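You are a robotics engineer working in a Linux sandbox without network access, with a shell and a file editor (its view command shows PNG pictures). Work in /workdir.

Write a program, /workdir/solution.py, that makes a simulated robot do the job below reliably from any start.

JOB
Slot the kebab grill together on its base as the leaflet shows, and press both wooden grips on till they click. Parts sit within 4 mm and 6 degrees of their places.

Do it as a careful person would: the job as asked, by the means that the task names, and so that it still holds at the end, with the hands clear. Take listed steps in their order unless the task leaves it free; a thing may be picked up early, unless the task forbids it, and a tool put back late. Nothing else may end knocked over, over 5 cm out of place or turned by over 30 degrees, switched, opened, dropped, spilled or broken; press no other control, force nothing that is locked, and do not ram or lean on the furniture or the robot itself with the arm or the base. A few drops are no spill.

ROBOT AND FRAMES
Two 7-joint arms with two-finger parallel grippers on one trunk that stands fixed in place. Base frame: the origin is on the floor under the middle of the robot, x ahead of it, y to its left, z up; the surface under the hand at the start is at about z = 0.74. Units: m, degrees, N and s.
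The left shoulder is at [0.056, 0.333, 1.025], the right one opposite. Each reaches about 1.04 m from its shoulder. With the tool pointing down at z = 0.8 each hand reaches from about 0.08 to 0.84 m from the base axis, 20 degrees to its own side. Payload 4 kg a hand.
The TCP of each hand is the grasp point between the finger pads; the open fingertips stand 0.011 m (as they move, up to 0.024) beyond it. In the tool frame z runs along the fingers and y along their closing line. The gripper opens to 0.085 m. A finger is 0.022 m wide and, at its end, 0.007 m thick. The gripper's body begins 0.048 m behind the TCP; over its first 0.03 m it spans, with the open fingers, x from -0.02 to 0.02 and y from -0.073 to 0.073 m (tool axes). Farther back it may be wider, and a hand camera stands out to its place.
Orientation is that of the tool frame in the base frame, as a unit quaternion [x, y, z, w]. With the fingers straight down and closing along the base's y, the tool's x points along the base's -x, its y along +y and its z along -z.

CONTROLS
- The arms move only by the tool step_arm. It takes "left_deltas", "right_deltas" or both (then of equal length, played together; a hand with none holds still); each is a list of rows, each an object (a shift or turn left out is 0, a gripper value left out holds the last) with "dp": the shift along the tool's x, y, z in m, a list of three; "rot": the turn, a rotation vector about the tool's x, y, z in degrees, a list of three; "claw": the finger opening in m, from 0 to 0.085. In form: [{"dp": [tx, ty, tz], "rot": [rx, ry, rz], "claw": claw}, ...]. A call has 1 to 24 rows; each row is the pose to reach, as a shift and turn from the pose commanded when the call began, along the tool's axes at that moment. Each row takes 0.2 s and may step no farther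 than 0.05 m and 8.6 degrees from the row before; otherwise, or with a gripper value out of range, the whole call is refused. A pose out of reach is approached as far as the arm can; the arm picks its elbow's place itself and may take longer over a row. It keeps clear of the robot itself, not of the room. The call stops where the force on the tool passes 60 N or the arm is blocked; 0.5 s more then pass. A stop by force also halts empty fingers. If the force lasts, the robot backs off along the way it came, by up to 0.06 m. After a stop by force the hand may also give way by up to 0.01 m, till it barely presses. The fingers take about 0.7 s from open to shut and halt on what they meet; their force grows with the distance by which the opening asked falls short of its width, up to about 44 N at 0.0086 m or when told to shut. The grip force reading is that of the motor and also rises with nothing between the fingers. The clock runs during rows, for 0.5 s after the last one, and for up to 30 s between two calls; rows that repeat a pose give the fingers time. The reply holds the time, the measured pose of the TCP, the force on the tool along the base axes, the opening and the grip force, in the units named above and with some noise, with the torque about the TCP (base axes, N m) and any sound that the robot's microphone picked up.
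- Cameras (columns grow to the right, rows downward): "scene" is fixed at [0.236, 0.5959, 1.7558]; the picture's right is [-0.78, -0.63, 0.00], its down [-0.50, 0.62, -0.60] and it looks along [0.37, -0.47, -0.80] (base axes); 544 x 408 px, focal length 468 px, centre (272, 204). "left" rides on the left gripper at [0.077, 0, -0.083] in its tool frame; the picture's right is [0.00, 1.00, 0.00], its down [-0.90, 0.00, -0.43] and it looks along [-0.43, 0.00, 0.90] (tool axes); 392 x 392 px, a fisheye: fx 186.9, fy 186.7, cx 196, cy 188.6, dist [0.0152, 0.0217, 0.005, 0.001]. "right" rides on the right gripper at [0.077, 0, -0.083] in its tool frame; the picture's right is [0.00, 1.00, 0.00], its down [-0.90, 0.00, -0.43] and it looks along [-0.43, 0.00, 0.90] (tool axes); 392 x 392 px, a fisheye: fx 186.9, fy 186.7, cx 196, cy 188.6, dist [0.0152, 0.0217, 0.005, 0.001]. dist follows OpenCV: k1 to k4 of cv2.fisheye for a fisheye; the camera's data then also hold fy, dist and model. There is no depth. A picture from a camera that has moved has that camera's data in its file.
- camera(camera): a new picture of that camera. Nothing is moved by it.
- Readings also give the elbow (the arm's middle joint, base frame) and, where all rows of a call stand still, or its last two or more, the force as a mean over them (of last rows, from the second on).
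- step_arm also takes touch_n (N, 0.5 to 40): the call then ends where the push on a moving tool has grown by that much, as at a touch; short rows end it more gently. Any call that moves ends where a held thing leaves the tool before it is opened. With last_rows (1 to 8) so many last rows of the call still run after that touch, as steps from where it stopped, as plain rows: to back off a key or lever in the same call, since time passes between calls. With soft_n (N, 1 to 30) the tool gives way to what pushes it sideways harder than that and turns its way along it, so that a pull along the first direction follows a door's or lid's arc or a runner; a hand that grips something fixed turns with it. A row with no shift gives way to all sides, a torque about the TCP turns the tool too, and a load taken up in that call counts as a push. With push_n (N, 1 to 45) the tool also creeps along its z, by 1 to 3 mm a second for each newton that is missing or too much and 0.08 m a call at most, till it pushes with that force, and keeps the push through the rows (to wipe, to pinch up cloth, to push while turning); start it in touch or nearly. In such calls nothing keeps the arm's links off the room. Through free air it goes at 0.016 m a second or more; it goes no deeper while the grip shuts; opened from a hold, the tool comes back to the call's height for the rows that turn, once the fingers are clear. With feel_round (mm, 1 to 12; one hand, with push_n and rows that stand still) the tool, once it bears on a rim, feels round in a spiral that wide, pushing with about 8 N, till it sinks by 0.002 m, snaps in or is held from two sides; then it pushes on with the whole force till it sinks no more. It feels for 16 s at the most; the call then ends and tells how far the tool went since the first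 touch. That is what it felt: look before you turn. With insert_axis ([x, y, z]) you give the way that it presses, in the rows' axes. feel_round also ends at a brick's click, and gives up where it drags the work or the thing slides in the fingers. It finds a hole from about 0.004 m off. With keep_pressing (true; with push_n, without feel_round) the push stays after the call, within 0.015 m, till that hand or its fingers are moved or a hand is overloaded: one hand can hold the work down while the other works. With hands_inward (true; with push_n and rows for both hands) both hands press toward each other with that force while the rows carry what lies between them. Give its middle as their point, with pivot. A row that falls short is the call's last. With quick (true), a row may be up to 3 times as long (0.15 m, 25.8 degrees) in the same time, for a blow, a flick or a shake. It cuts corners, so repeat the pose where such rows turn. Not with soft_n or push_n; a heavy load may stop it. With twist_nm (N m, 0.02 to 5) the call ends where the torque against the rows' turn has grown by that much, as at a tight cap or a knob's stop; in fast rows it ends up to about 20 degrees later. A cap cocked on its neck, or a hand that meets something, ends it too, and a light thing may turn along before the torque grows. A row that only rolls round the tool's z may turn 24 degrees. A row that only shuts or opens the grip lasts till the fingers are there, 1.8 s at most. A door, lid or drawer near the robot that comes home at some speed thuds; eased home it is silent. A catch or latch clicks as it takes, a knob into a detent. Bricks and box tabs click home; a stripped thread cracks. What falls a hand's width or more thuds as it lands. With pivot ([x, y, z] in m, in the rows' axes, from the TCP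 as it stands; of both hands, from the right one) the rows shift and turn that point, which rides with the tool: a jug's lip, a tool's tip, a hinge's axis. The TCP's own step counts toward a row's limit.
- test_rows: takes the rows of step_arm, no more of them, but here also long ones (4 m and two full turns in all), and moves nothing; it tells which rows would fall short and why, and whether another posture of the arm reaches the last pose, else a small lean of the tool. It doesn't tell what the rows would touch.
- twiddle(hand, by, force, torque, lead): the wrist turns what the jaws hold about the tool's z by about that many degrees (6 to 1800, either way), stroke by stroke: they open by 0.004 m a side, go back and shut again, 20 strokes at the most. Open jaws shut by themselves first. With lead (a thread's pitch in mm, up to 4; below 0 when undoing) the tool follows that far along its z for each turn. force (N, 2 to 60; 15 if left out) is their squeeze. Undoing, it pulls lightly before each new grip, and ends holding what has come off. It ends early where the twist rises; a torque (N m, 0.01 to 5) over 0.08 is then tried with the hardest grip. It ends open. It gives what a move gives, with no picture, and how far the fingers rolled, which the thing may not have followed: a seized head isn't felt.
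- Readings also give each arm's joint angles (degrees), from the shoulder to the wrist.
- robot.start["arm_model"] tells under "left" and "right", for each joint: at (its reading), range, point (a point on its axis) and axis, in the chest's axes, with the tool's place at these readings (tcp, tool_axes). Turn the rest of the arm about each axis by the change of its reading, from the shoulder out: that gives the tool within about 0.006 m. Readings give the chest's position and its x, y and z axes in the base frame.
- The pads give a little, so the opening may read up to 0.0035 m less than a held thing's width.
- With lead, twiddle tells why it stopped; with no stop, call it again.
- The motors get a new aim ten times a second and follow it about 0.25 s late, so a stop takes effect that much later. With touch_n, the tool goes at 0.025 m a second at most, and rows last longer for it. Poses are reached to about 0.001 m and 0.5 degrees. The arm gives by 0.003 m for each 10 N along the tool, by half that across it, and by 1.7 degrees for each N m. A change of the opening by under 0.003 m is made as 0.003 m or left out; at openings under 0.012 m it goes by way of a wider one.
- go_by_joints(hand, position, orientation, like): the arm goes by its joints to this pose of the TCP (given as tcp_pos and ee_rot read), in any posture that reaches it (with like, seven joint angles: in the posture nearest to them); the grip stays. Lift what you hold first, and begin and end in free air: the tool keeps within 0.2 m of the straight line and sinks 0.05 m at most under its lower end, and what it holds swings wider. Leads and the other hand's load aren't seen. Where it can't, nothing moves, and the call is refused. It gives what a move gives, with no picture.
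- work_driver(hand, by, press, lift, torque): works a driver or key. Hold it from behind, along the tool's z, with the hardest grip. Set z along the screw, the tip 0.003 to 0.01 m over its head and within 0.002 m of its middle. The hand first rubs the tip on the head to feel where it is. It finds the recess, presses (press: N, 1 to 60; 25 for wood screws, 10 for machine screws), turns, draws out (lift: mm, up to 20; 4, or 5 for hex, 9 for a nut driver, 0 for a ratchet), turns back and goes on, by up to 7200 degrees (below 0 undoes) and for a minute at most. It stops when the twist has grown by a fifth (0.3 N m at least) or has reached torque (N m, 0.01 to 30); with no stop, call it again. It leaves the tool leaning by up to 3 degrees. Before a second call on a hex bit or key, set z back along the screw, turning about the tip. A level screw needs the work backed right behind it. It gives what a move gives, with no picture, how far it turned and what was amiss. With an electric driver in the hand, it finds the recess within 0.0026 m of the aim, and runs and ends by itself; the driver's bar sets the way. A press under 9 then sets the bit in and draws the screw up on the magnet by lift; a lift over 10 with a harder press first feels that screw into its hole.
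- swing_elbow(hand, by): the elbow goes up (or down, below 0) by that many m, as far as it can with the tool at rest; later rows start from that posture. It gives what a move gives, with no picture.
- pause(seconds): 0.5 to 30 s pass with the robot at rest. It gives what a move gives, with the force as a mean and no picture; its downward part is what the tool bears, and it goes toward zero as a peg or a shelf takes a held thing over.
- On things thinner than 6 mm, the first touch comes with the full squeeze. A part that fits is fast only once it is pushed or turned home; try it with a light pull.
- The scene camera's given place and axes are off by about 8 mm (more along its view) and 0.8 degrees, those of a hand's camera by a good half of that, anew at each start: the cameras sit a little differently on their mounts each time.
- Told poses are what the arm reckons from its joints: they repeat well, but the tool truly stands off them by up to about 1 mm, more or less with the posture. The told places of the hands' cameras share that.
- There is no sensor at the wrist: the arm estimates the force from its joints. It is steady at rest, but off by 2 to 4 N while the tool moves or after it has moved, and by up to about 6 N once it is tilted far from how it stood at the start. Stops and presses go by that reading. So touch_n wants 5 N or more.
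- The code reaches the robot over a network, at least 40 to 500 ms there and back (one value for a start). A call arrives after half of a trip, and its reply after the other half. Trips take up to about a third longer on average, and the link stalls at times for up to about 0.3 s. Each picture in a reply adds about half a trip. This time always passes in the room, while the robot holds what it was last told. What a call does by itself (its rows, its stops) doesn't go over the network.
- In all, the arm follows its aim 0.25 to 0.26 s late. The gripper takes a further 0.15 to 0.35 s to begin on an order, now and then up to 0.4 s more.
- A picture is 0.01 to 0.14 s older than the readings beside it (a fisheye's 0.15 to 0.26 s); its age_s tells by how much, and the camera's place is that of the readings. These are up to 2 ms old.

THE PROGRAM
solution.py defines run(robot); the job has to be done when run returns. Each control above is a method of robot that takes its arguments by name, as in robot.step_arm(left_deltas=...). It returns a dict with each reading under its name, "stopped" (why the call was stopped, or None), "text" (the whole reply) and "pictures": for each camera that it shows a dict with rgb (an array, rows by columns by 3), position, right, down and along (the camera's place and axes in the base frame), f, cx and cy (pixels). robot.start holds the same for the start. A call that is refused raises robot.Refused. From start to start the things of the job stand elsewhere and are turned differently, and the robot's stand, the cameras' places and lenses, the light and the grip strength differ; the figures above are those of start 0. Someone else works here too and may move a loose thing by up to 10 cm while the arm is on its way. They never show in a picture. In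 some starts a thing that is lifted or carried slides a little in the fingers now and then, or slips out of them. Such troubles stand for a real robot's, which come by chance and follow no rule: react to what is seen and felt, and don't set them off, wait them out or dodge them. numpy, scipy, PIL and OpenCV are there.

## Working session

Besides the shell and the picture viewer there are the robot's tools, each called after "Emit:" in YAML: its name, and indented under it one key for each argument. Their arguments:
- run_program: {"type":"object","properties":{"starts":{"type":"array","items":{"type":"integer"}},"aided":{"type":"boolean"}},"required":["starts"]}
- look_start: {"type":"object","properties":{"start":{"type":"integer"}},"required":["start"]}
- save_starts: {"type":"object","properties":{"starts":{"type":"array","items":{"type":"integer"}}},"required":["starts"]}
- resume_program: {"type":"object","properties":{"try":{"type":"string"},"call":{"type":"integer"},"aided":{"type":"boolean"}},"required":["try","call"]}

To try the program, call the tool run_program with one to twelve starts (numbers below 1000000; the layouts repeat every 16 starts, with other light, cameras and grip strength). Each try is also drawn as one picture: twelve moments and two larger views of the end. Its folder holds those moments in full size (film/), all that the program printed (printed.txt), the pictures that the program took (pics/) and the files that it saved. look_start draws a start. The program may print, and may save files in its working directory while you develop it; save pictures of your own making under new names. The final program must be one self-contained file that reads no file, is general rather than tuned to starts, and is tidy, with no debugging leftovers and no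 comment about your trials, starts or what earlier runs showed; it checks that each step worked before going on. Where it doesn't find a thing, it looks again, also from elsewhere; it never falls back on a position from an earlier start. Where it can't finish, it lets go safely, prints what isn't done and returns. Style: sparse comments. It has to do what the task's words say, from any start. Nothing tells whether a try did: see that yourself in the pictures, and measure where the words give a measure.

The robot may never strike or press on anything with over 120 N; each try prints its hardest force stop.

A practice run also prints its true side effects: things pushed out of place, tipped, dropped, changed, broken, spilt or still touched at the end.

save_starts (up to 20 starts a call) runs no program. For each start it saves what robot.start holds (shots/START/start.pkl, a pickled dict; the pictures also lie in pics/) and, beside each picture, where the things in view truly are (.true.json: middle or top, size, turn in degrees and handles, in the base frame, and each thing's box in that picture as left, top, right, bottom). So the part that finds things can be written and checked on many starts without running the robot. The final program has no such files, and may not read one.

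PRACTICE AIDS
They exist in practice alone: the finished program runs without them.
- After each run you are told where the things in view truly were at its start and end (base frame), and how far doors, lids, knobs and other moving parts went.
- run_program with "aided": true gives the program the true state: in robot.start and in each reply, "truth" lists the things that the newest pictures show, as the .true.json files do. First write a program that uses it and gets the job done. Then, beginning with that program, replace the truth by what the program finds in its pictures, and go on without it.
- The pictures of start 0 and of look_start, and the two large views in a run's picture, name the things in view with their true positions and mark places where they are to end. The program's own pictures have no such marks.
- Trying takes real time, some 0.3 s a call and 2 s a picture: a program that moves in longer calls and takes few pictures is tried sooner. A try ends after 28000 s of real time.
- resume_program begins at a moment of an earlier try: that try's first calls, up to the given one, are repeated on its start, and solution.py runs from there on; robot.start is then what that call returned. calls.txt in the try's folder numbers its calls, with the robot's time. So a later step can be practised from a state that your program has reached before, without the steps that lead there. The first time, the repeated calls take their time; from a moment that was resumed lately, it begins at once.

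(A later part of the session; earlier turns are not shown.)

```bash
cd /workdir && cat src/a_geom.py src/b_shapes.py src/c_sight.py
```

```text
"""Builds the slot-together kebab grill: end plates, side plates, charcoal plate, grid, grips."""
import collections
import contextlib
import copy
import functools
import itertools
import math

import cv2
import numpy as np
from numpy.linalg import norm
from scipy.spatial import KDTree
from scipy.spatial.transform import Rotation

TABLE = 0.74
X, Y, Z = np.eye(3)
MM = 0.001


def rv(v):
    return cv2.Rodrigues(np.radians(np.asarray(v, float)))[0]


def rz(deg):
    return rv(deg * Z)


def rotvec(R):
    return Rotation.from_matrix(R).as_rotvec(degrees=True)


def wrap(a, period=360.0):
    return (a + period / 2) % period - period / 2


def heading(v):
    return math.degrees(math.atan2(v[1], v[0]))


def angle(a, b):
    return math.degrees(math.atan2(norm(np.cross(a, b)), a @ b))


def at(p, z):
    return np.array([p[0], p[1], z])


def lattice(*axes):
    return np.stack(np.meshgrid(*axes, indexing='ij'), -1).reshape(-1, len(axes)).astype(float)


class Pose:
    def __init__(self, t=(0, 0, 0), R=np.eye(3)):
        self.t, self.R = np.array(t, float), np.array(R, float)

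    def __mul__(self, other):
        return Pose(self(other.t), self.R @ other.R)

    def __call__(self, points):
        return np.asarray(points) @ self.R.T + self.t

    def inv(self):
        return Pose(-self.R.T @ self.t, self.R.T)

    def shifted(self, d):
        return Pose(self.t + d, self.R)

    def near(self, other, shift, turn, level=False):
        d = (other.t - self.t)[:2 if level else 3]
        return norm(d) < shift and norm(rotvec(self.R.T @ other.R)) < turn

    @property
    def yaw(self):
        return heading(self.R[:, 0])

    @property
    def tilt(self):
        return angle(self.R[:, 2], Z)


def flat(x, y, z, yaw=0.0):
    return Pose([x, y, z], rz(yaw))


HALF_TURN = flat(0, 0, 0, 180)


# Shapes, in mm. Each part stands on z = 0 as it is fitted, and the fingers close along its y.

def mirrored(half):
    return list(half) + [(-u, v) for u, v in half[::-1]]


def rectangle(u0, u1, v0, v1):
    return [(u0, v0), (u1, v0), (u1, v1), (u0, v1)]


def circle(u, v, r, n=12):
    return [(u + r * math.cos(a), v + r * math.sin(a)) for a in np.arange(n) * 2 * math.pi / n]


class Prism:
    def __init__(self, outline, axis, lo, hi):
        self.outline, self.axis = np.array(outline, float) * MM, axis
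        self.lo, self.hi = lo * MM, hi * MM
        a, b = (np.insert(self.outline, axis, end, 1) for end in (self.lo, self.hi))
        u, v = self.outline.T
        d = np.roll(self.outline, -1, 0) - self.outline
        out = d[:, ::-1] * [1, -1] * np.sign(u @ np.roll(v, -1) - v @ np.roll(u, -1))
        side = np.insert(out / norm(out, axis=1, keepdims=True), axis, 0, 1)
        cap = np.tile(np.eye(3)[axis], (len(a), 1))
        # Each edge: its two ends and the normals of the two faces that meet in it.
        self.edges = np.concatenate([np.stack(e, 1) for e in (
            (a, np.roll(a, -1, 0), -cap, side), (b, np.roll(b, -1, 0), cap, side),
            (a, b, np.roll(side, 1, 0), side))])
        self.corners = np.concatenate([a, b])

    def blocks(self, eye, points):
        """Which of the sight lines from eye to points pass through the prism."""
        k, d = self.axis, points - eye
        with np.errstate(divide='ignore', invalid='ignore'):
            ta, tb = (self.lo - eye[k]) / d[:, k], (self.hi - eye[k]) / d[:, k]
            t0 = np.maximum(np.minimum(ta, tb), 0)
            t1 = np.minimum(np.maximum(ta, tb), 1 - 0.7 * MM / norm(d, axis=1))
            d = np.delete(d, k, 1)[:, None]
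            a = self.outline - np.delete(eye, k)
            e = np.roll(a, -1, 0) - a
            det = d[..., 0] * e[:, 1] - d[..., 1] * e[:, 0]
            t = (a[:, 0] * e[:, 1] - a[:, 1] * e[:, 0]) / det
            s = (a[:, 0] * d[..., 1] - a[:, 1] * d[..., 0]) / det
            beyond = (s >= 0) & (s < 1) & (t > t0[:, None])
            return (t0 < t1) & ((beyond.sum(1) % 2 == 1) | (beyond & (t < t1[:, None])).any(1))


def block(x0, x1, y0, y1, z0, z1):
    return Prism(rectangle(x0, x1, y0, y1), 2, z0, z1)


def hues(rgb):
    r, g, b = np.moveaxis(np.log(np.maximum(rgb, 0) + 0.02), -1, 0)
    return np.stack([g, r - g, b - g], -1)


class Shape:
    """Prisms and wires give the outline, the solids hide what lies behind, and the boxes keep the hands off.
    colour is relative to the table's and shows at the spots; tolerance is its spread in log hues."""

    def __init__(self, name, prisms, colour=(), tolerance=(), spots=(), solids=None, boxes=None, wires=()):
        self.name, self.colour, self.tolerance = name, np.array(colour), np.array(tolerance)
        self.spots = np.array(spots) * MM
        wires = np.pad(np.reshape(wires, (-1, 2, 3)) * MM, ((0, 0), (0, 2), (0, 0)))  # edges without faces
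        self.edges = np.concatenate([p.edges for p in prisms] + [wires])
        self.solids = prisms if solids is None else solids
        self.boxes = [(p.corners.min(0), p.corners.max(0)) for p in boxes or self.solids or prisms]
        self.rim = np.concatenate([p.corners for p in boxes or prisms])
        self.lo, self.hi = self.rim.min(0), self.rim.max(0)
        self.middle, self.size = (self.lo + self.hi) / 2, norm(self.hi - self.lo)
        self.hull = lattice(*(np.linspace(a, b, int((b - a) / 0.02) + 2) for a, b in zip(self.lo, self.hi)))

    def likeness(self, hue):
        return np.exp(-0.5 * (((hue - hues(self.colour)) / self.tolerance) ** 2).sum(-1))

    def distance(self, points):
        return np.min([norm(np.maximum(lo - points, points - hi).clip(0), axis=1) for lo, hi in self.boxes], 0)


WIRE = 3.5 * MM
BASE = Shape('base', [block(-149.7, 149.7, -89.4, 89.4, 6.5, 30)], (0.28, 0.3, 0.35), (0.6, 0.12, 0.12),
             lattice((-135, -60, 60, 135), (-30, 30), [20]), solids=[block(-149, 149, -89, 89, 6.5, 12)]
             + [block(-149.7, 149.7, y, y + 2.1, 6.5, 30) for y in (-89.4, 87.3)]
             + [block(x, x + 2.4, -89.4, 89.4, 6.5, 30) for x in (-149.7, 147.3)])
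END = Shape('end plate', [Prism(mirrored([
    (36, 22), (42, 0), (86, 0), (86, 107), (79, 114), (71, 114), (67, 110), (67, 80), (63, 80), (63, 110),
    (59, 114), (45, 114), (36, 134), (25, 134), (25, 150)]), 1, -1.5, 1.5)], (0.24, 0.24, 0.27), (0.8, 0.14, 0.13),
    [*lattice((-76, 76), [0], (12, 55, 100)), *lattice((-45, 45), [0], (35, 102)), *lattice((-15, 15), [0], (65, 140))],
    boxes=[block(-x, x, -1.5, 1.5, 0, z) for x, z in ((86, 114), (40, 134), (25, 150))])
END_EDGE = MM * np.insert(mirrored([(12, 22), (39, 11), (55, 0), (80, 0), (86, 22), (86, 50), (86, 78), (84, 109),
                                    (55, 114), (40, 126), (18, 150), (0, 87), (20, 87)]), 1, 0, 1)
SIDE = Shape('side plate', [Prism(mirrored([
    (109, 0), (112.8, 4), (112.8, 40), (117.2, 40), (117.2, 4), (121, 0), (133, 0), (140, 7), (140, 73),
    (133, 80)]), 1, -1.5, 1.5)], (0.58, 0.26, 0.23), (0.9, 0.36, 0.22),
    lattice((-129, -95, -35, 35, 95, 129), [0], (14, 45, 70)))
VENTS = MM * lattice(range(-90, 91, 30), [0], [29])
COAL = Shape('charcoal plate', [block(-111, 111, -60, 60, 0, 3)], (0.64, 0.64, 0.68), (0.5, 0.08, 0.07),
             lattice((-100, -72, -45, 45, 72, 100), (-50, -33, -14, 14, 33, 50), [3]),
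             boxes=[block(-111, 111, -60, 60, 0, 3), block(-30, 30, -2, 2, 0, 42)])
GRID = Shape('wire grid', [Prism(circle(x, 32.5, 6.5), 1, -18, 18) for x in (-76.6, 76.6)], (0.46, 0.37, 0.35),
             (0.55, 0.15, 0.15), lattice((-77, 77), (-9, 9), [32.5]),
             boxes=[block(-80, 80, -108, 108, 0, 7)] + [block(x, x + 13, -25, 25, 0, 39) for x in (-83, 70)],
             wires=[lattice((-76, 76), [26.35 * k], [5.5]) for k in range(-4, 5)]
             + [lattice([x], (-106, 106), [1.9]) for x in (-56.5, 56.5)])
GRIP = Shape('wooden grip', [Prism(mirrored([(11, 0), (11, 22), (9.8, 24.8), (7, 26)]), 0, -37.5, 37.5)],
             (0.45, 0.33, 0.3), (0.6, 0.18, 0.17), lattice((-28, -10, 10, 28), [0], [13]))
RACK = Shape('rack', [block(x, x + 30, -112, 112, 0, 12) for x in (-75, 45)]
             + [block(-45, 45, y, y + 20, 0, 12) for y in (-70, 50)]
             + [block(x, x + 30, y - 10, y + 10, 0, 39) for x in (-75, 45) for y in (-96, -32, 32, 96)], solids=[])

# Places in the frame of the base, in the leaflet's order.
PLACES = {END: [flat(x * MM, 0, 12 * MM, 90) for x in (-115, 115)],
          SIDE: [flat(0, y * MM, 52 * MM) for y in (-65, 65)],
          COAL: [flat(0, 0, 55 * MM)],
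          GRID: [flat(0, 0, 128.3 * MM, 90)],
          GRIP: [flat(x * MM, 0, 147 * MM, 90) for x in (-115, 115)]}


def fingertip(gap):
    """How far the fingertips stand beyond the TCP at this opening."""
    return math.sqrt(0.057 ** 2 - (gap / 2 - 0.0051) ** 2) - 0.032


def hand_hulls(gap):
    """The gripper as convex pieces in the tool frame."""
    h, tip = gap / 2 / MM, fingertip(gap) / MM
    pieces = [lattice((-20, 20), (-35, 35), (-48, -70)), lattice((-38, 38), (-42, 42), (-72, -160)),
              lattice((-46, 46), (-46, 46), (-160, -350))]
    for s in ([1, 1, 1], [1, -1, 1]):
        pieces.append(s * np.concatenate([lattice((-11, 11), (h, h + 8), [tip]),
                                          lattice((-13, 13), (h, h + 15), [tip - 45])]))
        pieces.append(s * np.concatenate([lattice((-20, 20), (h, h + 22), [tip - 42]),
                                          lattice((-20, 20), (5, 58 + 0.35 * h), (-60, -100))]))
    return [p * MM for p in pieces] + [lattice((40, 105), (-22, 22), (-75, -125)) * MM]


@functools.lru_cache(None)
def hand_points(gap):
    mix = np.linspace(0, 1, 7)[:, None, None, None]
    return [np.unique((p[:, None] * mix + p * (1 - mix)).reshape(-1, 3).round(4), axis=0) for p in hand_hulls(gap)]


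# Cameras and model fitting

CAMERA_AXES = np.array([[0, -0.9026, -0.4305], [1, 0, 0], [0, -0.4305, 0.9026]])
CAMERA = Pose([0.077, 0, -0.083], CAMERA_AXES / norm(CAMERA_AXES, axis=0))


class Link:
    """A pose that a fit may vary; slack is its spread along (mm) and about (degrees) its own axes."""

    def __init__(self, pose, slack=(0,) * 6):
        self.prior, self.pose = pose, pose
        self.sigma = np.array(slack, float) * [MM, MM, MM, 1, 1, 1]
        self.x = np.zeros(6)

    def renew(self, pose, slack=(0,) * 6):
        self.__init__(pose, slack)

    def set(self, x):
        self.x = x
        d = x * self.sigma
        self.pose = self.prior * Pose(d[:3], rv(d[3:]))


def frames(chain):
    return list(itertools.accumulate((link.pose for link in chain), Pose.__mul__))


class Body:
    def __init__(self, shape, *chain, tumbled=False):
        self.shape, self.chain, self.tumbled = shape, chain, tumbled
        self.seen = self.matched = self.rating = 0

    @property
    def pose(self):
        return frames(self.chain)[-1]

    @property
    def score(self):
        return self.matched / (self.seen + 4)

    def distance(self, points):
        return self.shape.distance(self.pose.inv()(points))


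def sample(image, uv):
    uv = np.asarray(uv, np.float32)
    return cv2.remap(image, uv[..., 0], uv[..., 1], cv2.INTER_LINEAR)


def nearest_peak(s, response, reach):
    peak = np.zeros(response.shape, bool)
    peak[:, 1:-1] = (response[:, 1:-1] >= response[:, :-2]) & (response[:, 1:-1] > response[:, 2:])
    k = np.argmax(response * peak * (abs(s) <= reach) * np.exp(-0.5 * (s / reach) ** 2), 1)
    i = np.arange(len(k))
    near = np.clip(k[:, None] + np.arange(-4, 5), 0, len(s) - 1)
    weight = np.maximum(response[i[:, None], near] - 0.75 * response[i, k][:, None], 0) + 1e-9
    return (weight * s[near]).sum(1) / weight.sum(1), response[i, k] * peak[i, k]


class View:
    """One picture of a hand camera. hands lists (tool pose, opening), the camera's own hand first."""

    def __init__(self, picture, mount, hands):
        self.lens = picture['f'], picture['fy'], picture['cx'] - 0.5, picture['cy'] - 0.5, picture['dist']
        axes = np.stack([picture['right'], picture['down'], picture['along']], 1)
        told = Pose(picture['position'], Rotation.from_matrix(axes).as_matrix())
        self.tool = Link(told * CAMERA.inv(), (0.6, 0.6, 0.6, 0.12, 0.12, 0.12))
        self.chain = self.tool, mount
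        rgb = np.asarray(picture['rgb'], np.float32)
        self.clear = self.unblocked(rgb.shape[:2], hands)
        self.image = cv2.GaussianBlur(rgb, (0, 0), 0.6)
        self.image /= self.table_colour()

    @property
    def pose(self):
        return frames(self.chain)[-1]

    def project(self, points):
        fx, fy, cx, cy, k = self.lens
        q = self.pose.inv()(points)
        r = np.hypot(q[..., 0], q[..., 1]) + 1e-12
        a = np.arctan2(r, q[..., 2])
        b = np.minimum(a, 1.4) ** 2
        scale = a * (1 + b * (k[0] + b * (k[1] + b * (k[2] + b * k[3])))) / r
        return np.stack([fx * q[..., 0] * scale + cx, fy * q[..., 1] * scale + cy], -1)

    def cover(self, mask, points, value):
        points = points[self.pose.inv()(points)[..., 2] > 0.005]
        if len(points) > 2:
            cv2.fillConvexPoly(mask, cv2.convexHull(self.project(points).astype(np.int32)), value)

    def unblocked(self, size, hands):
        mask = np.zeros(size, np.uint8)
        for n, (tool, gap) in enumerate(hands):
            for hull in hand_points(round(gap, 3))[:None if n else -1]:
                self.cover(mask, tool(hull), 1)
        rows, columns = np.indices(size)
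        mask[np.hypot(columns - self.lens[2], rows - self.lens[3]) > 208] = 1
        mask[[0, -1]] = mask[:, [0, -1]] = 1
        return 1 - cv2.dilate(mask, np.ones((9, 9))).astype(np.float32)

    def shows(self, uv):
        return sample(self.clear, uv.reshape(1, -1, 2)).reshape(uv.shape[:-1]) > 0.99

    def table_colour(self):
        uv = self.project(lattice(np.arange(0.42, 0.85, 0.01), np.arange(-0.5, 0.5, 0.01), [TABLE]))
        colours = sample(self.image, uv[None])[0][self.shows(uv)]
        if len(colours) < 50:
            colours = self.image[self.clear > 0]
        light = colours.sum(1)
        return np.median(colours[light > 0.8 * np.percentile(light, 85)], 0)

    def colour(self, body):
        """A tumbled body catches the light in its own way, so its colour is read off the picture."""
        if not body.tumbled:
            return body.shape.colour
        uv = self.project(body.pose(body.shape.spots))
        colours = sample(self.image, uv[None])[0]
        colours = colours[self.shows(uv) & (body.shape.likeness(hues(colours)) > 0.3)]
        return np.median(colours, 0) if len(colours) > 2 else body.shape.colour

    def hidden(self, points, bodies):
        out = np.zeros(len(points), bool)
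        for body in bodies:
            back = body.pose.inv()
            eye, local = back(self.pose.t), back(points)
            for solid in body.shape.solids:
                out |= solid.blocks(eye, local)
        return out

    def outline(self, body, bodies):
        """Points on the body's visible outline (its own frame), their pixels, outward normals and wire widths."""
        pose = body.pose
        a, b, n1, n2 = body.shape.edges.transpose(1, 0, 2)
        sight = a - pose.inv()(self.pose.t)
        rim, wire = ((sight * n1).sum(1) < 0) != ((sight * n2).sum(1) < 0), ~n1.any(1)
        pixels = np.minimum(norm(self.project(pose(a)) - self.project(pose(b)), axis=1), 400)
        count = np.diff(np.floor(np.cumsum(pixels * (rim / 3 + wire / 12))), prepend=0).astype(int)
        i = np.repeat(np.arange(len(a)), count)
        if not len(i):
            return [i] * 4
        part = (np.arange(len(i)) - (np.cumsum(count) - count)[i] + 1) / (count[i] + 1)
        points = a[i] + part[:, None] * (b - a)[i]
        uv = self.project(pose(points))
        along = self.project(pose(points + 1e-4 * (b - a)[i])) - uv
        normal = along[:, ::-1] * [1, -1] / (norm(along, axis=1, keepdims=True) + 1e-15)
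        outward = self.project(pose(points + 1e-5 * (n1 + n2)[i])) - uv
        normal *= np.copysign(1, (outward * normal).sum(1))[:, None]
        width = wire[i] * WIRE * self.lens[0] / norm(pose(points) - self.pose.t, axis=1)
        keep = self.shows(uv) & ~self.hidden(pose(points), bodies)
        return points[keep], uv[keep], normal[keep], width[keep]

    def profile(self, uv, normal, offsets):
        line, across = uv[:, None] + offsets[..., None] * normal[:, None], (normal[:, ::-1] * [1, -1])[:, None]
        return sum(sample(self.image, line + k * across) for k in (-1, 0, 1)) / 3

    def find_edges(self, uv, normal, reach, body):
        """Along each normal: offset, strength and full contrast of the step from the body to the background."""
        s = np.arange(-reach - 1, reach + 3.01, 0.25)
        profile, colour = self.profile(uv, normal, s), self.colour(body)
        contrast = profile[:, -3:].mean(1) - colour
        bleed = 0.25 * contrast.mean(1) / (contrast + 2 * colour).mean(1)  # light spreads into the dark side
        if body.tumbled and body.shape is SIDE:  # its hue tells it from its own shadow
            profile, contrast = (2 * (c - c.mean(-1, keepdims=True)) for c in (profile, contrast))
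        size = norm(contrast, axis=1)
        step = ((profile[:, 6:] - profile[:, :-6]) * contrast[:, None]).sum(2) / (size[:, None] + 1e-6)
        offset, strength = nearest_peak(s[3:-3], step, reach)
        return offset + bleed, strength, size

    def find_wires(self, uv, normal, reach, width):
        """The same for thin lines, which may be lighter or darker than what lies on both sides."""
        s, width = np.arange(-reach - 1, reach + 1.01, 0.25), width[:, None]
        left, right = (self.profile(uv, normal, s + k * (width / 2 + 1.5)) for k in (-1, 1))
        inside = [self.profile(uv, normal, s + k * width) - (left + right) / 2 for k in (-0.3, 0, 0.3)]
        ridge = norm(inside, axis=3).mean(0) - norm(left - right, axis=2) / 2
        return *nearest_peak(s, ridge, reach), np.ones(len(uv))


def fit(views, bodies, others=(), reaches=(6, 4, 2.5, 2)):
    """Moves all links of the views and bodies till the outlines lie on the pictures' edges."""
    links = [k for k in dict.fromkeys(k for o in (*views, *bodies) for k in o.chain) if k.sigma.any()]
    column = {k: slice(6 * i, 6 * i + 6) for i, k in enumerate(links)}
    for reach in reaches:
        matches = []
        for body in bodies:
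            body.seen = body.matched = 0
            for view in views:
                points, uv, normal, width = view.outline(body, [*bodies, *others])
                if len(points):
                    found = view.find_edges(uv, normal, reach, body)
                    if width.any():
                        found = np.where(width > 0, view.find_wires(uv, normal, reach, width), found)
                    offset, strength, contrast = found
                    ok = (strength > 0.045) & (contrast > 0.15)
                    body.seen += (contrast > 0.15).sum()
                    body.matched += (ok & (abs(offset) < 1)).sum()
                    matches.append((view, body, points[ok], (uv + offset[:, None] * normal)[ok], normal[ok],
                                    np.minimum(strength[ok] / 0.2, 1)))
        for _ in range(3):
            H, g = np.eye(6 * len(links)), np.concatenate([k.x for k in links])
            for view, body, points, target, normal, weight in matches:
                P = body.pose(points)
                uv = view.project(P)
                error = ((uv - target) * normal).sum(1)
                slope = ((view.project(P + 1e-5 * np.eye(3)[:, None]) - uv) * normal).sum(2).T / 1e-5
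                J = np.zeros((len(P), len(g)))
                for sign, chain in ((1, body.chain), (-1, view.chain)):
                    for link, frame in zip(chain, frames(chain)):
                        if link in column:
                            turn = np.radians(np.cross(P - frame.t, slope))
                            J[:, column[link]] += sign * np.hstack([slope @ frame.R, turn @ frame.R]) * link.sigma
                w = weight / (1 + (error / max(reach / 5, 0.4)) ** 2) / 0.6 ** 2
                H += J.T @ (J * w[:, None])
                g += J.T @ (w * error)
            step = np.linalg.solve(H, g)
            for link in links:
                link.set(link.x - step[column[link]])
```

```bash
cd /workdir && cat src/d_search.py src/e_arm.py
```

```text
# Searching the pictures

CELL = 0.004


def look_up(image, uv):
    u, v = np.moveaxis(np.clip(np.rint(uv), 0, len(image) - 1).astype(int), -1, 0)
    return image[v, u]


def colour_map(view, shape, others):
    """How well each pixel shows the part's colour, and which pixels no known body accounts for."""
    hue, free = hues(view.image), view.clear.copy()
    like = shape.likeness(hue)
    for body in (body for body in others if body.shape.solids):
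        aside = np.ones_like(free)
        for solid in body.shape.solids:
            view.cover(aside, body.pose(np.linspace(solid.edges[:, 0], solid.edges[:, 1], 5)), 0)
        free *= np.maximum(aside, like > body.shape.likeness(hue) + 0.4)
    return free * cv2.dilate(like, np.ones((3, 3))), free


def edge_map(view):
    light = np.log(cv2.GaussianBlur(view.image.mean(2), (0, 0), 1) + 0.1)
    edges = np.clip(norm(np.gradient(light), axis=0) / 0.025 - 0.8, 0, 1)
    return view.clear * cv2.blur(cv2.dilate(edges, np.ones((3, 3))), (5, 5)), view.clear


def vote(views, maps, points):
    """For each point, the mean of the maps over the views in which it counts."""
    total, count = 0.06, 0.2
    for view, (value, weight) in zip(views, maps):
        uv = view.project(points)
        total, count = total + look_up(value, uv), count + look_up(weight, uv)
    return total / count


def edge_match(views, shape, R, t, tumbled=False, blur=2.5):
    """For many poses: how well the outline lies on steps of colour."""
    a, b, n1, n2 = shape.edges.transpose(1, 0, 2)
    length = norm(b - a, axis=1)
    count = (length / (shape.size / 14)).round().astype(int)
    count = np.maximum(count, length > 0.012)
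    i = np.repeat(np.arange(len(a)), count)
    part = (np.arange(len(i)) - (np.cumsum(count) - count)[i] + 0.5) / count[i]
    points, along, n1, n2 = a[i] + part[:, None] * (b - a)[i], (b - a)[i], n1[i], n2[i]
    total = seen = whole = 0
    for view in views:
        sight = points - np.einsum('nji,nj->ni', R, view.pose.t - t)[:, None]
        n, m = np.nonzero(((sight * n1).sum(2) < 0) != ((sight * n2).sum(2) < 0))
        out = np.cross(along[m], sight[n, m])
        extent = norm(out, axis=1) / norm(sight[n, m], axis=1) ** 2 / count[i][m]
        out *= (np.sign((out * (n1 + n2)[m]).sum(1)) * norm(sight[n, m], axis=1) / norm(out, axis=1))[:, None]
        inner, outer = (view.project(np.einsum('nij,nj->ni', R[n], points[m] + out * k / view.lens[0]) + t[n])
                        for k in (-0.7 * blur, blur))
        clear = look_up(view.clear, outer) * look_up(view.clear, inner) * extent
        inner, outer = look_up(view.image, inner), look_up(view.image, outer)
        contrast = norm(outer - shape.colour, axis=1)
        step = np.where(tumbled & (contrast < 0.5), norm(outer - inner, axis=1),
                        ((outer - inner) * (outer - shape.colour)).sum(1) / (contrast + 0.05))
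        total = total + np.bincount(n, np.clip(step / (0.1 + 0.5 * contrast), 0, 1) * clear, len(t))
        seen, whole = seen + np.bincount(n, clear, len(t)), whole + np.bincount(n, extent, len(t))
    return total / (np.maximum(seen, (2 if tumbled else 0.6) * whole / len(views)) + 1e-9)


def resting(shape, tip=0, spin=0, floor=0):
    """The pose in which the part, turned about its x and y, has its lowest corner so many mm over the table."""
    R = rv(tip * X) @ rv(spin * Y)
    return Pose(at(-R @ shape.middle, TABLE + floor * MM - (shape.rim @ R[2]).min()), R)


def tumbles(shape, step, floors):
    """Poses with every side up, so many degrees apart."""
    return [resting(shape, tip, spin, floor) for tip in range(-90, 91, step) for floor in floors
            for spin in np.linspace(0, 360, 1 + int(360 / step * math.cos(math.radians(tip))), endpoint=False)]


def loosen(body, shift, turn):
    """Lets the next fit move a body that far: over the table, or every way if it has tumbled."""
    pose = body.pose
    up = abs(pose.R[2]) > 0.7
    lean = 2 if body.shape in (END, SIDE) else 0.2
    slack = [shift] * 3 + [turn] * 3 if body.tumbled else [*np.where(up, 0.4, shift), *np.where(up, turn, lean)]
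    body.chain[0].renew(pose, slack)
    return body


def likely_poses(signs, shape, rests, region, possible):
    """Turns, places and matches of the poses at which the part's points show their signs best."""
    @functools.cache
    def layer(sign, k):
        return sign(lattice(xs, ys, [k * CELL])).reshape(len(xs), -1).astype(np.float32)

    def mean(sign, points):
        cells = np.rint(points / CELL).astype(int) + [margin, margin, 0]
        return sum(layer(sign, k)[i:i + nx:stride, j:j + ny:stride] for i, j, k in cells.tolist()).ravel() / len(cells)

    margin, stride = math.ceil(shape.size / 2 / CELL), 1 + (shape.size > 0.1)
    xs, ys = (np.arange(a - margin * CELL, b + margin * CELL, CELL) for a, b in region)
    nx, ny = len(xs) - 2 * margin, len(ys) - 2 * margin
    places = lattice(xs[margin:margin + nx:stride], ys[margin:margin + ny:stride], [0])
    found = []
    for rest, yaw in itertools.product(rests, np.arange(0, 180, min(12, 1.4 / shape.size))):
        pose = flat(0, 0, 0, yaw) * rest
        match = math.prod(mean(sign, pose(points)) for sign, points in signs)
        best = np.flatnonzero(match > 0.4 ** len(signs))
        best = best[np.argsort(-match[best])[:max(600 // len(rests), 8)]]
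        found.append((np.tile(pose.R, (len(best), 1, 1)), places[best] + pose.t, match[best]))
    R, t, match = map(np.concatenate, zip(*found))
    best = np.argsort(-match * possible(R, t))[:20000]
    return R[best], t[best], match[best] * possible(R[best], t[best])


def room(points, bodies):
    return min([body.distance(points).min() for body in bodies] + [1.0])


def search(views, shape, rests, region, others, tumbled=False):
    """The best fit of a part that rests in one of these ways, turned anyhow, within the spans of x and y."""
    def possible(R, t):
        """Which poses are not inside another body, and rest on the table or over something that can bear them."""
        middle, lowest = t + R @ shape.spots.mean(0), t[:, 2] + (R[:, 2] @ shape.rim.T).min(1)
        solid = [body for body in others if body.shape is not RACK or shape not in (END, SIDE)]
        under = np.column_stack([middle[:, :2], lowest])
        borne = np.any([lowest < TABLE + 0.02] + [body.distance(under) < shape.size / 4 for body in others], 0)
        return (borne | (not tumbled)) * math.prod(body.distance(middle) > 0 for body in solid)

    dark = tumbled and shape is END  # it may lie on the base, which has its colour
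    masks = [body for body in others if not dark or body.shape is not BASE]
    tint = functools.partial(vote, views, [colour_map(view, shape, masks) for view in views])
    signs = [(tint, shape.spots)]
    if dark:
        signs.append((functools.partial(vote, views, [edge_map(view) for view in views]), END_EDGE))
    R, t, match = likely_poses(signs, shape, rests, region, possible)
    if not len(t):
        return None
    quality = match ** 0.5 * np.concatenate(
        [edge_match(views, shape, R[k:k + 2000], t[k:k + 2000], tumbled) for k in range(0, len(t), 2000)])
    middles = t + R @ shape.middle
    bodies = []
    for _ in range(40 if tumbled else 6):
        k = np.argmax(quality)
        alike = abs((R * R[k]).sum(1)).min(1) > (0.99 if tumbled else 0.96)
        quality[alike & (norm(middles - middles[k], axis=1) < 0.012)] = 0
        body = loosen(Body(shape, Link(Pose(t[k], R[k])), tumbled=tumbled), 10, 6)
        refit(views, [body], others, reaches=(6, 6, 4, 4, 2.5, 2) if tumbled else (6, 4, 2.5, 2))
        whole = [len(view.outline(body, [body])[0]) for view in views]
        in_view = min(1, 4 * body.seen / (sum(whole) + 1), 1 if not tumbled else sum(whole) / (2 * max(whole) + 1))
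        body.rating = body.score * min(1, 0.3 + tint(body.pose(shape.spots)).mean() / 0.7) * in_view
        points = body.pose(shape.hull)
        touches = not tumbled or min(abs(points[:, 2].min() - TABLE), room(points, others)) < 0.02
        if touches and possible(body.pose.R[None], body.pose.t[None])[0]:
            bodies.append(body)
    return max(bodies, key=lambda body: body.rating, default=None)


def refit(views, bodies, others=(), **options):
    """A fit that leaves the views' own links as they were."""
    links = {link: link.x for view in views for link in view.chain}
    fit(views, bodies, others, **options)
    for link, x in links.items():
        link.set(x)


# Arms

UPPER_ARM, FOREARM, WRIST = 0.4208, 0.3143, 0.3095
NEAREST, FARTHEST = 0.31, 0.724
CLEAR = 0.93


class Trouble(Exception):
    """A step that did not go as it should."""


def aim(head, lean=0.0):
    """Tool axes: fingers down, the camera toward head and raised by lean."""
    return rz(head) @ rv(-lean * Y) @ np.diag([1.0, -1, -1])


def raised(pose, height):
    return Pose(at(pose.t, max(pose.t[2], height)), pose.R)


def swing_and_twist(R):
    axis = np.cross(-Z, R[:, 2])
    swing = axis / (norm(axis) + 1e-12) * angle(-Z, R[:, 2])
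    return swing, heading((rv(-swing) @ R)[:, 0])


def corner(a, b, opposite):
    return math.degrees(math.acos(np.clip((a * a + b * b - opposite ** 2) / (2 * a * b), -1, 1)))


class Arm:
    def __init__(self, robot, readings, name):
        self.robot, self.readings, self.name = robot, readings, name
        self.shoulder = readings['chest position'] + at(readings['arm_model'][name]['point'][0], 0)
        self.side = np.sign(self.shoulder[1])
        self.home = Pose([0.28, 0.52 * self.side, 1.08], aim(30 * self.side))
        self.bound = math.inf  # how far out to its own side the wrist may go
        self.mount = Link(CAMERA, (4, 4, 5, 0.5, 0.5, 0.5))
        self.heard = ''

    def read(self, key):
        return np.array(self.readings[f'{self.name}_{key}'])

    @property
    def pose(self):
        return Pose(self.read('tcp_pos'), Rotation.from_quat(self.read('ee_rot')).as_matrix())

    @property
    def gap(self):
        return float(self.read('finger_gap'))

    @property
    def push(self):
        return self.read('ft_force')[2]

    def stretch(self, tool):
        return tool.t - WRIST * tool.R[:, 2] - self.shoulder

    def posture(self, tool):
        """Joint angles for this pose with the elbow straight up."""
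        w = self.stretch(tool)
        shoulder, elbow = angle(w, Z) - corner(UPPER_ARM, norm(w), FOREARM), 180 - corner(UPPER_ARM, FOREARM, norm(w))
        R = (rz(heading(w)) @ rv((shoulder + elbow) * Y)).T @ tool.R @ rz(180)
        roll = wrap(heading(R[:, 2]), 180)
        R = rz(-roll) @ R
        pitch = math.degrees(math.atan2(R[0, 2], R[2, 2]))
        turn = heading((rv(-pitch * Y) @ R)[:, 0])
        return np.array([-self.side * heading(w), shoulder, 0, elbow, self.side * roll, pitch, self.side * turn])

    def strain(self, *tools):
        """How hard the worst of these poses is to reach."""
        worst = 0.0
        for tool in tools:
            w = self.stretch(tool)
            span, across = norm(w), -self.side * tool.t[1]
            if not NEAREST < span < FARTHEST or across > 0.3 or self.side * (self.shoulder + w)[1] > self.bound:
                return math.inf
            pitch, turn = abs(self.posture(tool)[5:])
            if pitch > 108 or turn > 160:
                return math.inf
            excess = np.array([span - 0.69, turn - 120, 15 - pitch, across - 0.1]) / [0.01, 20, 15, 0.1]
            worst = max(worst, excess.clip(0).sum())
        return worst

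    def outline(self, tool):
        """Points along the middle of the hand, its camera and the forearm."""
        w = self.stretch(tool)
        elbow = self.shoulder + rz(heading(w)) @ rv(self.posture(tool)[1] * Y) @ Z * UPPER_ARM
        return np.concatenate([tool(lattice([0], [0], np.linspace(0, -WRIST, 9))), [tool(CAMERA.t)],
                               np.linspace(self.shoulder + w, elbow, 8)])

    def eased(self, tool):
        """The pose, tilted about the TCP as far as the arm needs to reach it."""
        out = tool.t - self.shoulder
        span, bend = norm(self.stretch(tool)), angle(out, tool.R[:, 2])
        if NEAREST <= span <= FARTHEST:
            return tool
        axis = np.cross(out, tool.R[:, 2])
        wanted = corner(norm(out), WRIST, np.clip(span, NEAREST, FARTHEST))
        return Pose(tool.t, rv(axis / norm(axis) * (wanted - bend)) @ tool.R)

    def call(self, control, **arguments):
        reply = getattr(self.robot, control)(**arguments)
        self.readings.update(reply)
        self.heard += ' '.join(line for line in reply['text'].splitlines() if 'heard' in line)
        if 'left the tool' in reply['text']:
            raise Trouble('the part slipped out of the fingers')
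        return reply['stopped']

    def path(self, start, goal, step):
        (swing0, twist0), (swing1, twist1) = swing_and_twist(start.R), swing_and_twist(goal.R)
        turn = wrap(twist1 - twist0)
        a, b = self.posture(self.eased(start)), self.posture(self.eased(goal))
        if abs(turn) > 10:
            wanted = self.side * (a[6] - b[6] + a[0] - b[0])
            turn += 360 * round((wanted - turn) / 360)
        n = math.ceil(max(norm(goal.t - start.t) / step, (abs(turn) + norm(swing1 - swing0)) / 6.5, 1e-9))
        return [Pose(start.t + (goal.t - start.t) * k, rv(swing0 + (swing1 - swing0) * k) @ aim(twist0 + turn * k))
                for k in np.arange(1, n + 1) / n]

    def step(self, start, poses, claw=None, **options):
        rows = [{'dp': d.t.tolist(), 'rot': rotvec(d.R).tolist()} for d in (start.inv() * pose for pose in poses)]
        if claw is not None:
            rows[0]['claw'] = claw
        return self.call('step_arm', **{f'{self.name}_deltas': rows}, **options)

    def follow(self, poses, **options):
        """Runs through the poses; tells whether the last one was reached."""
        start = self.pose
        for k in range(0, len(poses), 24):
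            stopped, start = self.step(start, poses[k:k + 24], **options), poses[k:k + 24][-1]
            if not stopped and not start.near(self.pose, 0.015, 5) and start.near(self.pose, 0.04, 8):
                stopped = self.step(self.pose, [start, start], **options)  # the arm had given way to a load
            if stopped or not start.near(self.pose, 0.015, 5):
                return False
        return True

    def move(self, *goals, step=0.04, **options):
        poses = [self.pose]
        for goal in goals:
            poses += self.path(poses[-1], goal, step)
        return self.follow([self.eased(p) for p in poses[1:] + poses[-1:]], **options)

    def go(self, *goals, exact=False, **options):
        if not self.move(*goals, **options):
            raise Trouble(f'the {self.name} arm was held up: {self.readings["stopped"]}')
        for _ in range(3 * exact):
            if self.eased(goals[-1]).near(self.pose, 0.0005, 0.25):
                break
            self.go(goals[-1])

    def cross(self, goal, height, exact=False, **options):
        """Up to this height, across and down to the goal."""
        if not self.pose.near(goal, 0.012, 10, level=True):
            over = raised(goal, height)
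            if not self.move(raised(self.pose, height), over, **options):
                if self.readings['stopped']:
                    raise Trouble(f'the {self.name} arm met something on its way')
                self.jump(goal, height)
                self.go(over, **options)
        self.go(goal, exact=exact, **options)

    def jump(self, goal, height=CLEAR):
        """Goes by the joints to over the goal, into the posture that all moves reckon with."""
        height = max(height, CLEAR + 0.04) + 0.06  # the tool sags on the way
        self.move(raised(self.pose, height))
        over = self.eased(raised(goal, height))
        with contextlib.suppress(self.robot.Refused):
            self.call('go_by_joints', hand=self.name, position=over.t.tolist(), like=self.posture(over).tolist(),
                      orientation=Rotation.from_matrix(over.R).as_quat().tolist())

    def travel(self, goal, claw=None):
        """Takes the empty hand to the goal, over everything that stands on the table."""
        askew = abs(self.read('joint angles') - self.posture(self.eased(self.pose))).max() > 70
        if askew or not self.pose.near(goal, 0.2, 45, level=True):
            self.jump(goal)
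        self.cross(goal, CLEAR + 0.04, claw=claw, exact=True)

    def park(self):
        if not self.pose.near(self.home, 0.01, 5):
            self.jump(self.home)
            self.cross(self.home, CLEAR + 0.04)

    def shift(self, d):
        self.go(self.pose.shifted(d), step=0.004)

    def sink(self, goal):
        """Down to the goal in small steps, or till something bears the hand."""
        self.shift(-2 * MM * Z)
        free = self.push
        for height in np.arange(goal.t[2], self.pose.t[2] - MM, 3 * MM)[::-1]:
            self.go(raised(goal, height))
            if self.push - free > 3.5:
                break

    def claw(self, opening):
        self.call('step_arm', **{f'{self.name}_deltas': [{'claw': opening}]})
```

```bash
cd /workdir && cat src/f_bench.py
```

```text
# What is where

AREA = (0.26, 0.92), (-0.6, 0.6)
STATIONS = (0.56, 0.27, 1.08, 0, 20), (0.5, 0.22, 1.0, 100, 5), (0.45, 0.06, 1.0, 10, 25), (0.62, 0.18, 1.0, -130, 0)
RESTS = {BASE: [resting(BASE, floor=6.5)], COAL: [resting(COAL)], SIDE: [resting(SIDE, floor=12)],
         END: [resting(END, floor=12)], GRIP: [resting(GRIP, 90)], GRID: [resting(GRID)]}
# The heights in mm at which a fallen part may come to rest.
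FLOORS = {END: (0, 14, 28, 42, 90), SIDE: (0, 14, 28, 42, 52, 90), COAL: (0, 14, 28, 55, 80, 105, 130),
          GRID: range(0, 150, 12), GRIP: (0, 6, 14, 26, 40, 58, 122, 135, 148)}
# How far a fitted part can be off its place: mm along and degrees about its own axes.
PLAY = {END: (0.8, 0.4, 0.2, 1.5, 0.1, 0.2), SIDE: (0.6, 0.5, 0.3, 0.5, 0.15, 0.3), COAL: (1.5, 2, 0.4, 0.5, 0.5, 1),
        GRID: (3, 3, 0.5, 0.5, 0.5, 1.5), GRIP: (1, 1.5, 1, 1, 1, 0.5)}
BRACED = 0.5, 0.2, 0.2, 0.2, 0.1, 0.2
TURNS = Pose(), HALF_TURN


def fixed(shape, pose):
    return Body(shape, Link(pose))


def centre(body):
    return body.pose(body.shape.middle)


def around(point, distance):
    return [(k - distance, k + distance) for k in point[:2]]


def hand(tool, gap):
    return tool(np.concatenate(hand_points(round(gap, 3))))


def hand_room(tool, gap, bodies):
    points = hand(tool, gap)
    return room(points, bodies) if points[:, 2].min() > TABLE - 0.003 else 0.0


def footing(part):
    """The frame in which a part's holds are given; for a grip, that of the face on which it lies."""
    if part.shape is not GRIP:
        return part.pose
    R = max((part.pose.R @ rv(turn) for turn in (0 * X, 90 * X, 180 * X, -90 * X, 90 * Y, -90 * Y)), key=lambda R: R[2, 2])
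    if not part.tumbled:
        return flat(*centre(part)[:2], TABLE, heading(R[:, 0]))
    return Pose(centre(part) + R[:, 2] * ((part.pose(GRIP.rim) - centre(part)) @ R[:, 2]).min(), R)


def on_end(grip):
    return abs(footing(grip).R[:, 2] @ grip.pose.R[:, 0]) > 0.7


def darkness(views, pose, line, across):
    """The evidence, for or against, of a dark line on a grip in the views that face it."""
    total = 0.0
    for view in views:
        sight = pose.inv()(view.pose.t) - line.mean(0)
        facing = np.cross(X, across) @ sight / norm(sight)
        uv = view.project(pose(line + np.arange(-3.5, 3.6, 0.5)[:, None, None] * MM * across))
        if facing > 0.3 and view.shows(uv).all():
            light = np.median(np.log(sample(view.image, uv).sum(2) + 0.05), 1)
            dip = (np.minimum(light[:5], light[10:]) - light[5:10]).max()
            total += (min(dip, 0.3) - 0.08) * min(1, 0.15 * facing / norm(sight)) ** 2
    return total


def rolled_right(views, grip, others):
    """Of the four ways a grip can rest on a long face, the one that shows its seam and slot where they are."""
    x = np.arange(-22, 23, 4) * MM
    lines = [(lattice(x, [0.011], [0.016]), -Z), (lattice(x, [-0.011], [0.016]), Z), (lattice(x, [0], [0]), -Y)]
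    bodies = []
    for roll in (0, 90, 180, 270):
        pose = footing(grip) * resting(GRIP, roll).shifted(-TABLE * Z)
        body = loosen(Body(GRIP, Link(pose), tumbled=grip.tumbled), 3, 2)
        refit(views, [body], others)
        body.rating = (0.3 * body.score + sum(darkness(views, body.pose, *line) for line in lines)
                       + 0.03 * grip.pose.near(pose, 0.01, 20))
        bodies.append(body)
    return max(bodies, key=lambda body: body.rating)


def right_way_up(views, plate):
    """A side plate's outline is much the same upside down; its row of holes tells which it is."""
    def holed(pose):
        total = 0.0
        for view in views:
            uv = view.project(pose(VENTS + np.array([0, -0.012, 0.012])[:, None, None] * X))
            hole, *metal = sample(view.image, uv)
            total += norm(hole - metal, axis=2).min(0).clip(0, 0.2) @ view.shows(uv).all(0)
        return total

    plate.chain[0].renew(max(plate.pose, plate.pose * Pose(SIDE.hi[2] * Z, rv(180 * X)), key=holed))


class Bench:
    """The two arms and what their cameras know of the table."""

    def __init__(self, robot):
        readings = dict(robot.start)
        self.robot = robot
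        self.arms = [Arm(robot, readings, name) for name in ('left', 'right')]
        self.base, self.fitted, self.loose, self.clicked = None, {}, [], set()
        self.furniture, self.doubtful, self.ground = [], [], None

    def other(self, arm):
        return self.arms[arm is self.arms[0]]

    @property
    def grill(self):
        return [self.base, *self.fitted.values()]

    @property
    def unclicked(self):
        return [place for place in PLACES[GRIP] if place in self.fitted and place not in self.clicked]

    @property
    def astray(self):
        """The grid merely lies on the plates, and a knock can shift it."""
        return [place for place in PLACES[GRID] if place in self.fitted and norm(self.offset(place)) > 0.003]

    def offset(self, place):
        part = self.fitted[place]
        return centre(part) - (self.base.pose * place)(part.shape.middle)

    def besides(self, *bodies):
        return [body for body in (*self.grill, *self.loose, *self.furniture) if body and body not in bodies]

    def vacant(self, shape):
        return [place for place in PLACES[shape] if place not in self.fitted]

    def lying(self, shape):
        return [part for part in self.loose if part.shape is shape]

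    def enter(self, shape, place):
        self.fitted[place] = Body(shape, self.base.chain[0], Link(place, PLAY[shape]))
        for socket in PLACES[END] * (shape is SIDE):
            self.fitted[socket].chain[1].renew(socket, BRACED)
        return self.fitted[place]

    def look(self, arm):
        picture = self.robot.camera(camera=arm.name)['pictures'][arm.name]
        return View(picture, arm.mount, [(a.pose, a.gap) for a in (arm, self.other(arm))])

    def tour(self, number):
        """Pictures of the whole table, each time from other spots."""
        views, aside = [], 0.06 * (number > 0) * rz(140 * number) @ X
        for arm in self.arms:
            self.other(arm).park()
            for x, y, z, head, lean in STATIONS:
                arm.travel(Pose(aside + [x, y * arm.side, z], aim(head * arm.side, lean)), claw=0.0)
                views.append(self.look(arm))
        self.arms[-1].park()
        return views

    def find(self, shape, views):
        part = search(views, shape, RESTS[shape], AREA, self.besides())
        return part if part and part.rating > 0.55 else None

    def find_fallen(self, shape, views, region):
        part = self.find(shape, views)
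        if part and part.rating > 0.8:
            return part
        rests = tumbles(shape, 30 if shape is GRIP else 12, FLOORS[shape])
        region = np.clip(region, self.ground.min(0).T - [[0.04], [0.1]], self.ground.max(0).T + 0.2)
        fallen = search(views, shape, rests, region, self.besides(), tumbled=True)
        if fallen and shape is SIDE:
            right_way_up(views, fallen)
        return fallen if fallen and fallen.rating > (part.rating + 0.08 if part else 0.6) else part

    def gather(self, views, *shapes):
        for shape in shapes:
            part = self.find(shape, views)
            if not part:
                raise Trouble(f'the {shape.name} is not to be seen')
            self.loose.append(part)

    def survey(self, views):
        """Finds the base and all parts as they are laid out, and corrects the cameras' mounts."""
        self.base, self.loose, self.furniture = None, [], []
        self.base = self.find(BASE, views)
        if not self.base:
            raise Trouble('the base is not to be seen')
        fit(views, [self.base], reaches=(10, 7, 5, 3, 2))
        self.gather(views, SIDE, SIDE, END, END)
        middle = np.mean([centre(plate) for plate in self.loose], 0)
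        self.furniture = [fixed(RACK, flat(*middle[:2], TABLE, self.loose[0].pose.yaw))]
        self.gather(views, GRID, COAL, GRIP, GRIP)
        for _ in range(2):
            fit(views, [self.base, *self.loose], reaches=(10, 7, 5, 4, 3, 2))
        corners = np.concatenate([body.pose(body.shape.rim) for body in self.besides()])
        self.ground = cv2.convexHull(corners[:, :2].astype(np.float32))
        for arm in self.arms:
            arm.mount.renew(arm.mount.pose)
            arm.bound = (arm.side * corners[:, 1]).max() + 0.15

    def review(self, views, region):
        """Keeps the parts that are still where they were and searches for the others."""
        self.locate(self.base, views)
        self.fitted = {place: part for place, part in self.fitted.items() if part.score > 0.3 or part.seen < 40}
        self.loose = [part for part in self.loose if part not in self.doubtful and self.track(part, views) > 0.55]
        for shape in PLACES:
            for place in self.vacant(shape):
                if len(self.vacant(shape)) > len(self.lying(shape)):
                    self.enter(shape, place)
                    self.track(self.base, views)
                    self.confirm(place, 0.5)
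            for _ in range(len(self.vacant(shape)) - len(self.lying(shape))):
                part = self.find_fallen(shape, views, region)
                if not part:
                    break
                self.loose.append(part)
                self.doubtful.append(part)

    def confirm(self, place, score):
        """A part counts as fitted only if it has been seen to sit in its place."""
        part = self.fitted[place]
        if part.score < score or norm(self.offset(place)) > 0.004 or not part.pose.near(self.base.pose * place, 1, 6):
            del self.fitted[place]
        return place in self.fitted

    def track(self, part, views, held=()):
        """Refits a part, or the whole grill, near its known pose and tells how well it matches there."""
        loosen(part, 4, 2)
        bodies = self.grill if part is self.base else [part]
        refit(views, bodies, [*self.besides(*bodies), *held])
        return sum(body.matched for body in bodies) / (sum(body.seen for body in bodies) + 4)

    def whereabouts(self, part, views, held):
        """Poses to which a part may have been moved. A half-built grill shows best by its side plates."""
        grill = self.grill if part is self.base else [part]
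        others, region = [*self.besides(*grill), *held], around(centre(part), 0.18)
        sides = [place for place in PLACES[SIDE] if self.fitted.get(place) in grill]
        shape, rests = (SIDE, [resting(SIDE, floor=52)]) if sides else (part.shape, RESTS[part.shape])
        found = search(views, shape, rests, region, others)
        if not found or found.rating < (0.55 if len(grill) == 1 else 0):
            return []
        turn = HALF_TURN if part is self.base and found.pose.R[:, 0] @ part.pose.R[:, 0] < 0 else Pose()
        pose = found.pose * turn
        return [flat(*(pose * place.inv()).t[:2], TABLE, pose.yaw) for place in sides] or [pose]

    def locate(self, part, views, held=()):
        """Corrects a part's pose; if it has been moved, finds it round about."""
        def moved_to(pose, tumbled):
            part.chain[0].renew(pose)
            part.tumbled = tumbled
            return self.track(part, views, held)

        options = [(self.track(part, views, held), part.pose, part.tumbled)]
        if options[0][0] < 0.88:
            for pose in self.whereabouts(part, views, held):
                options.append((moved_to(pose, False) - 0.08, part.pose, False))
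            if max(moved_to(*max(options, key=lambda option: option[0])[1:]), part.score) < 0.45:
                raise Trouble(f'the {part.shape.name} is not where it was')
```

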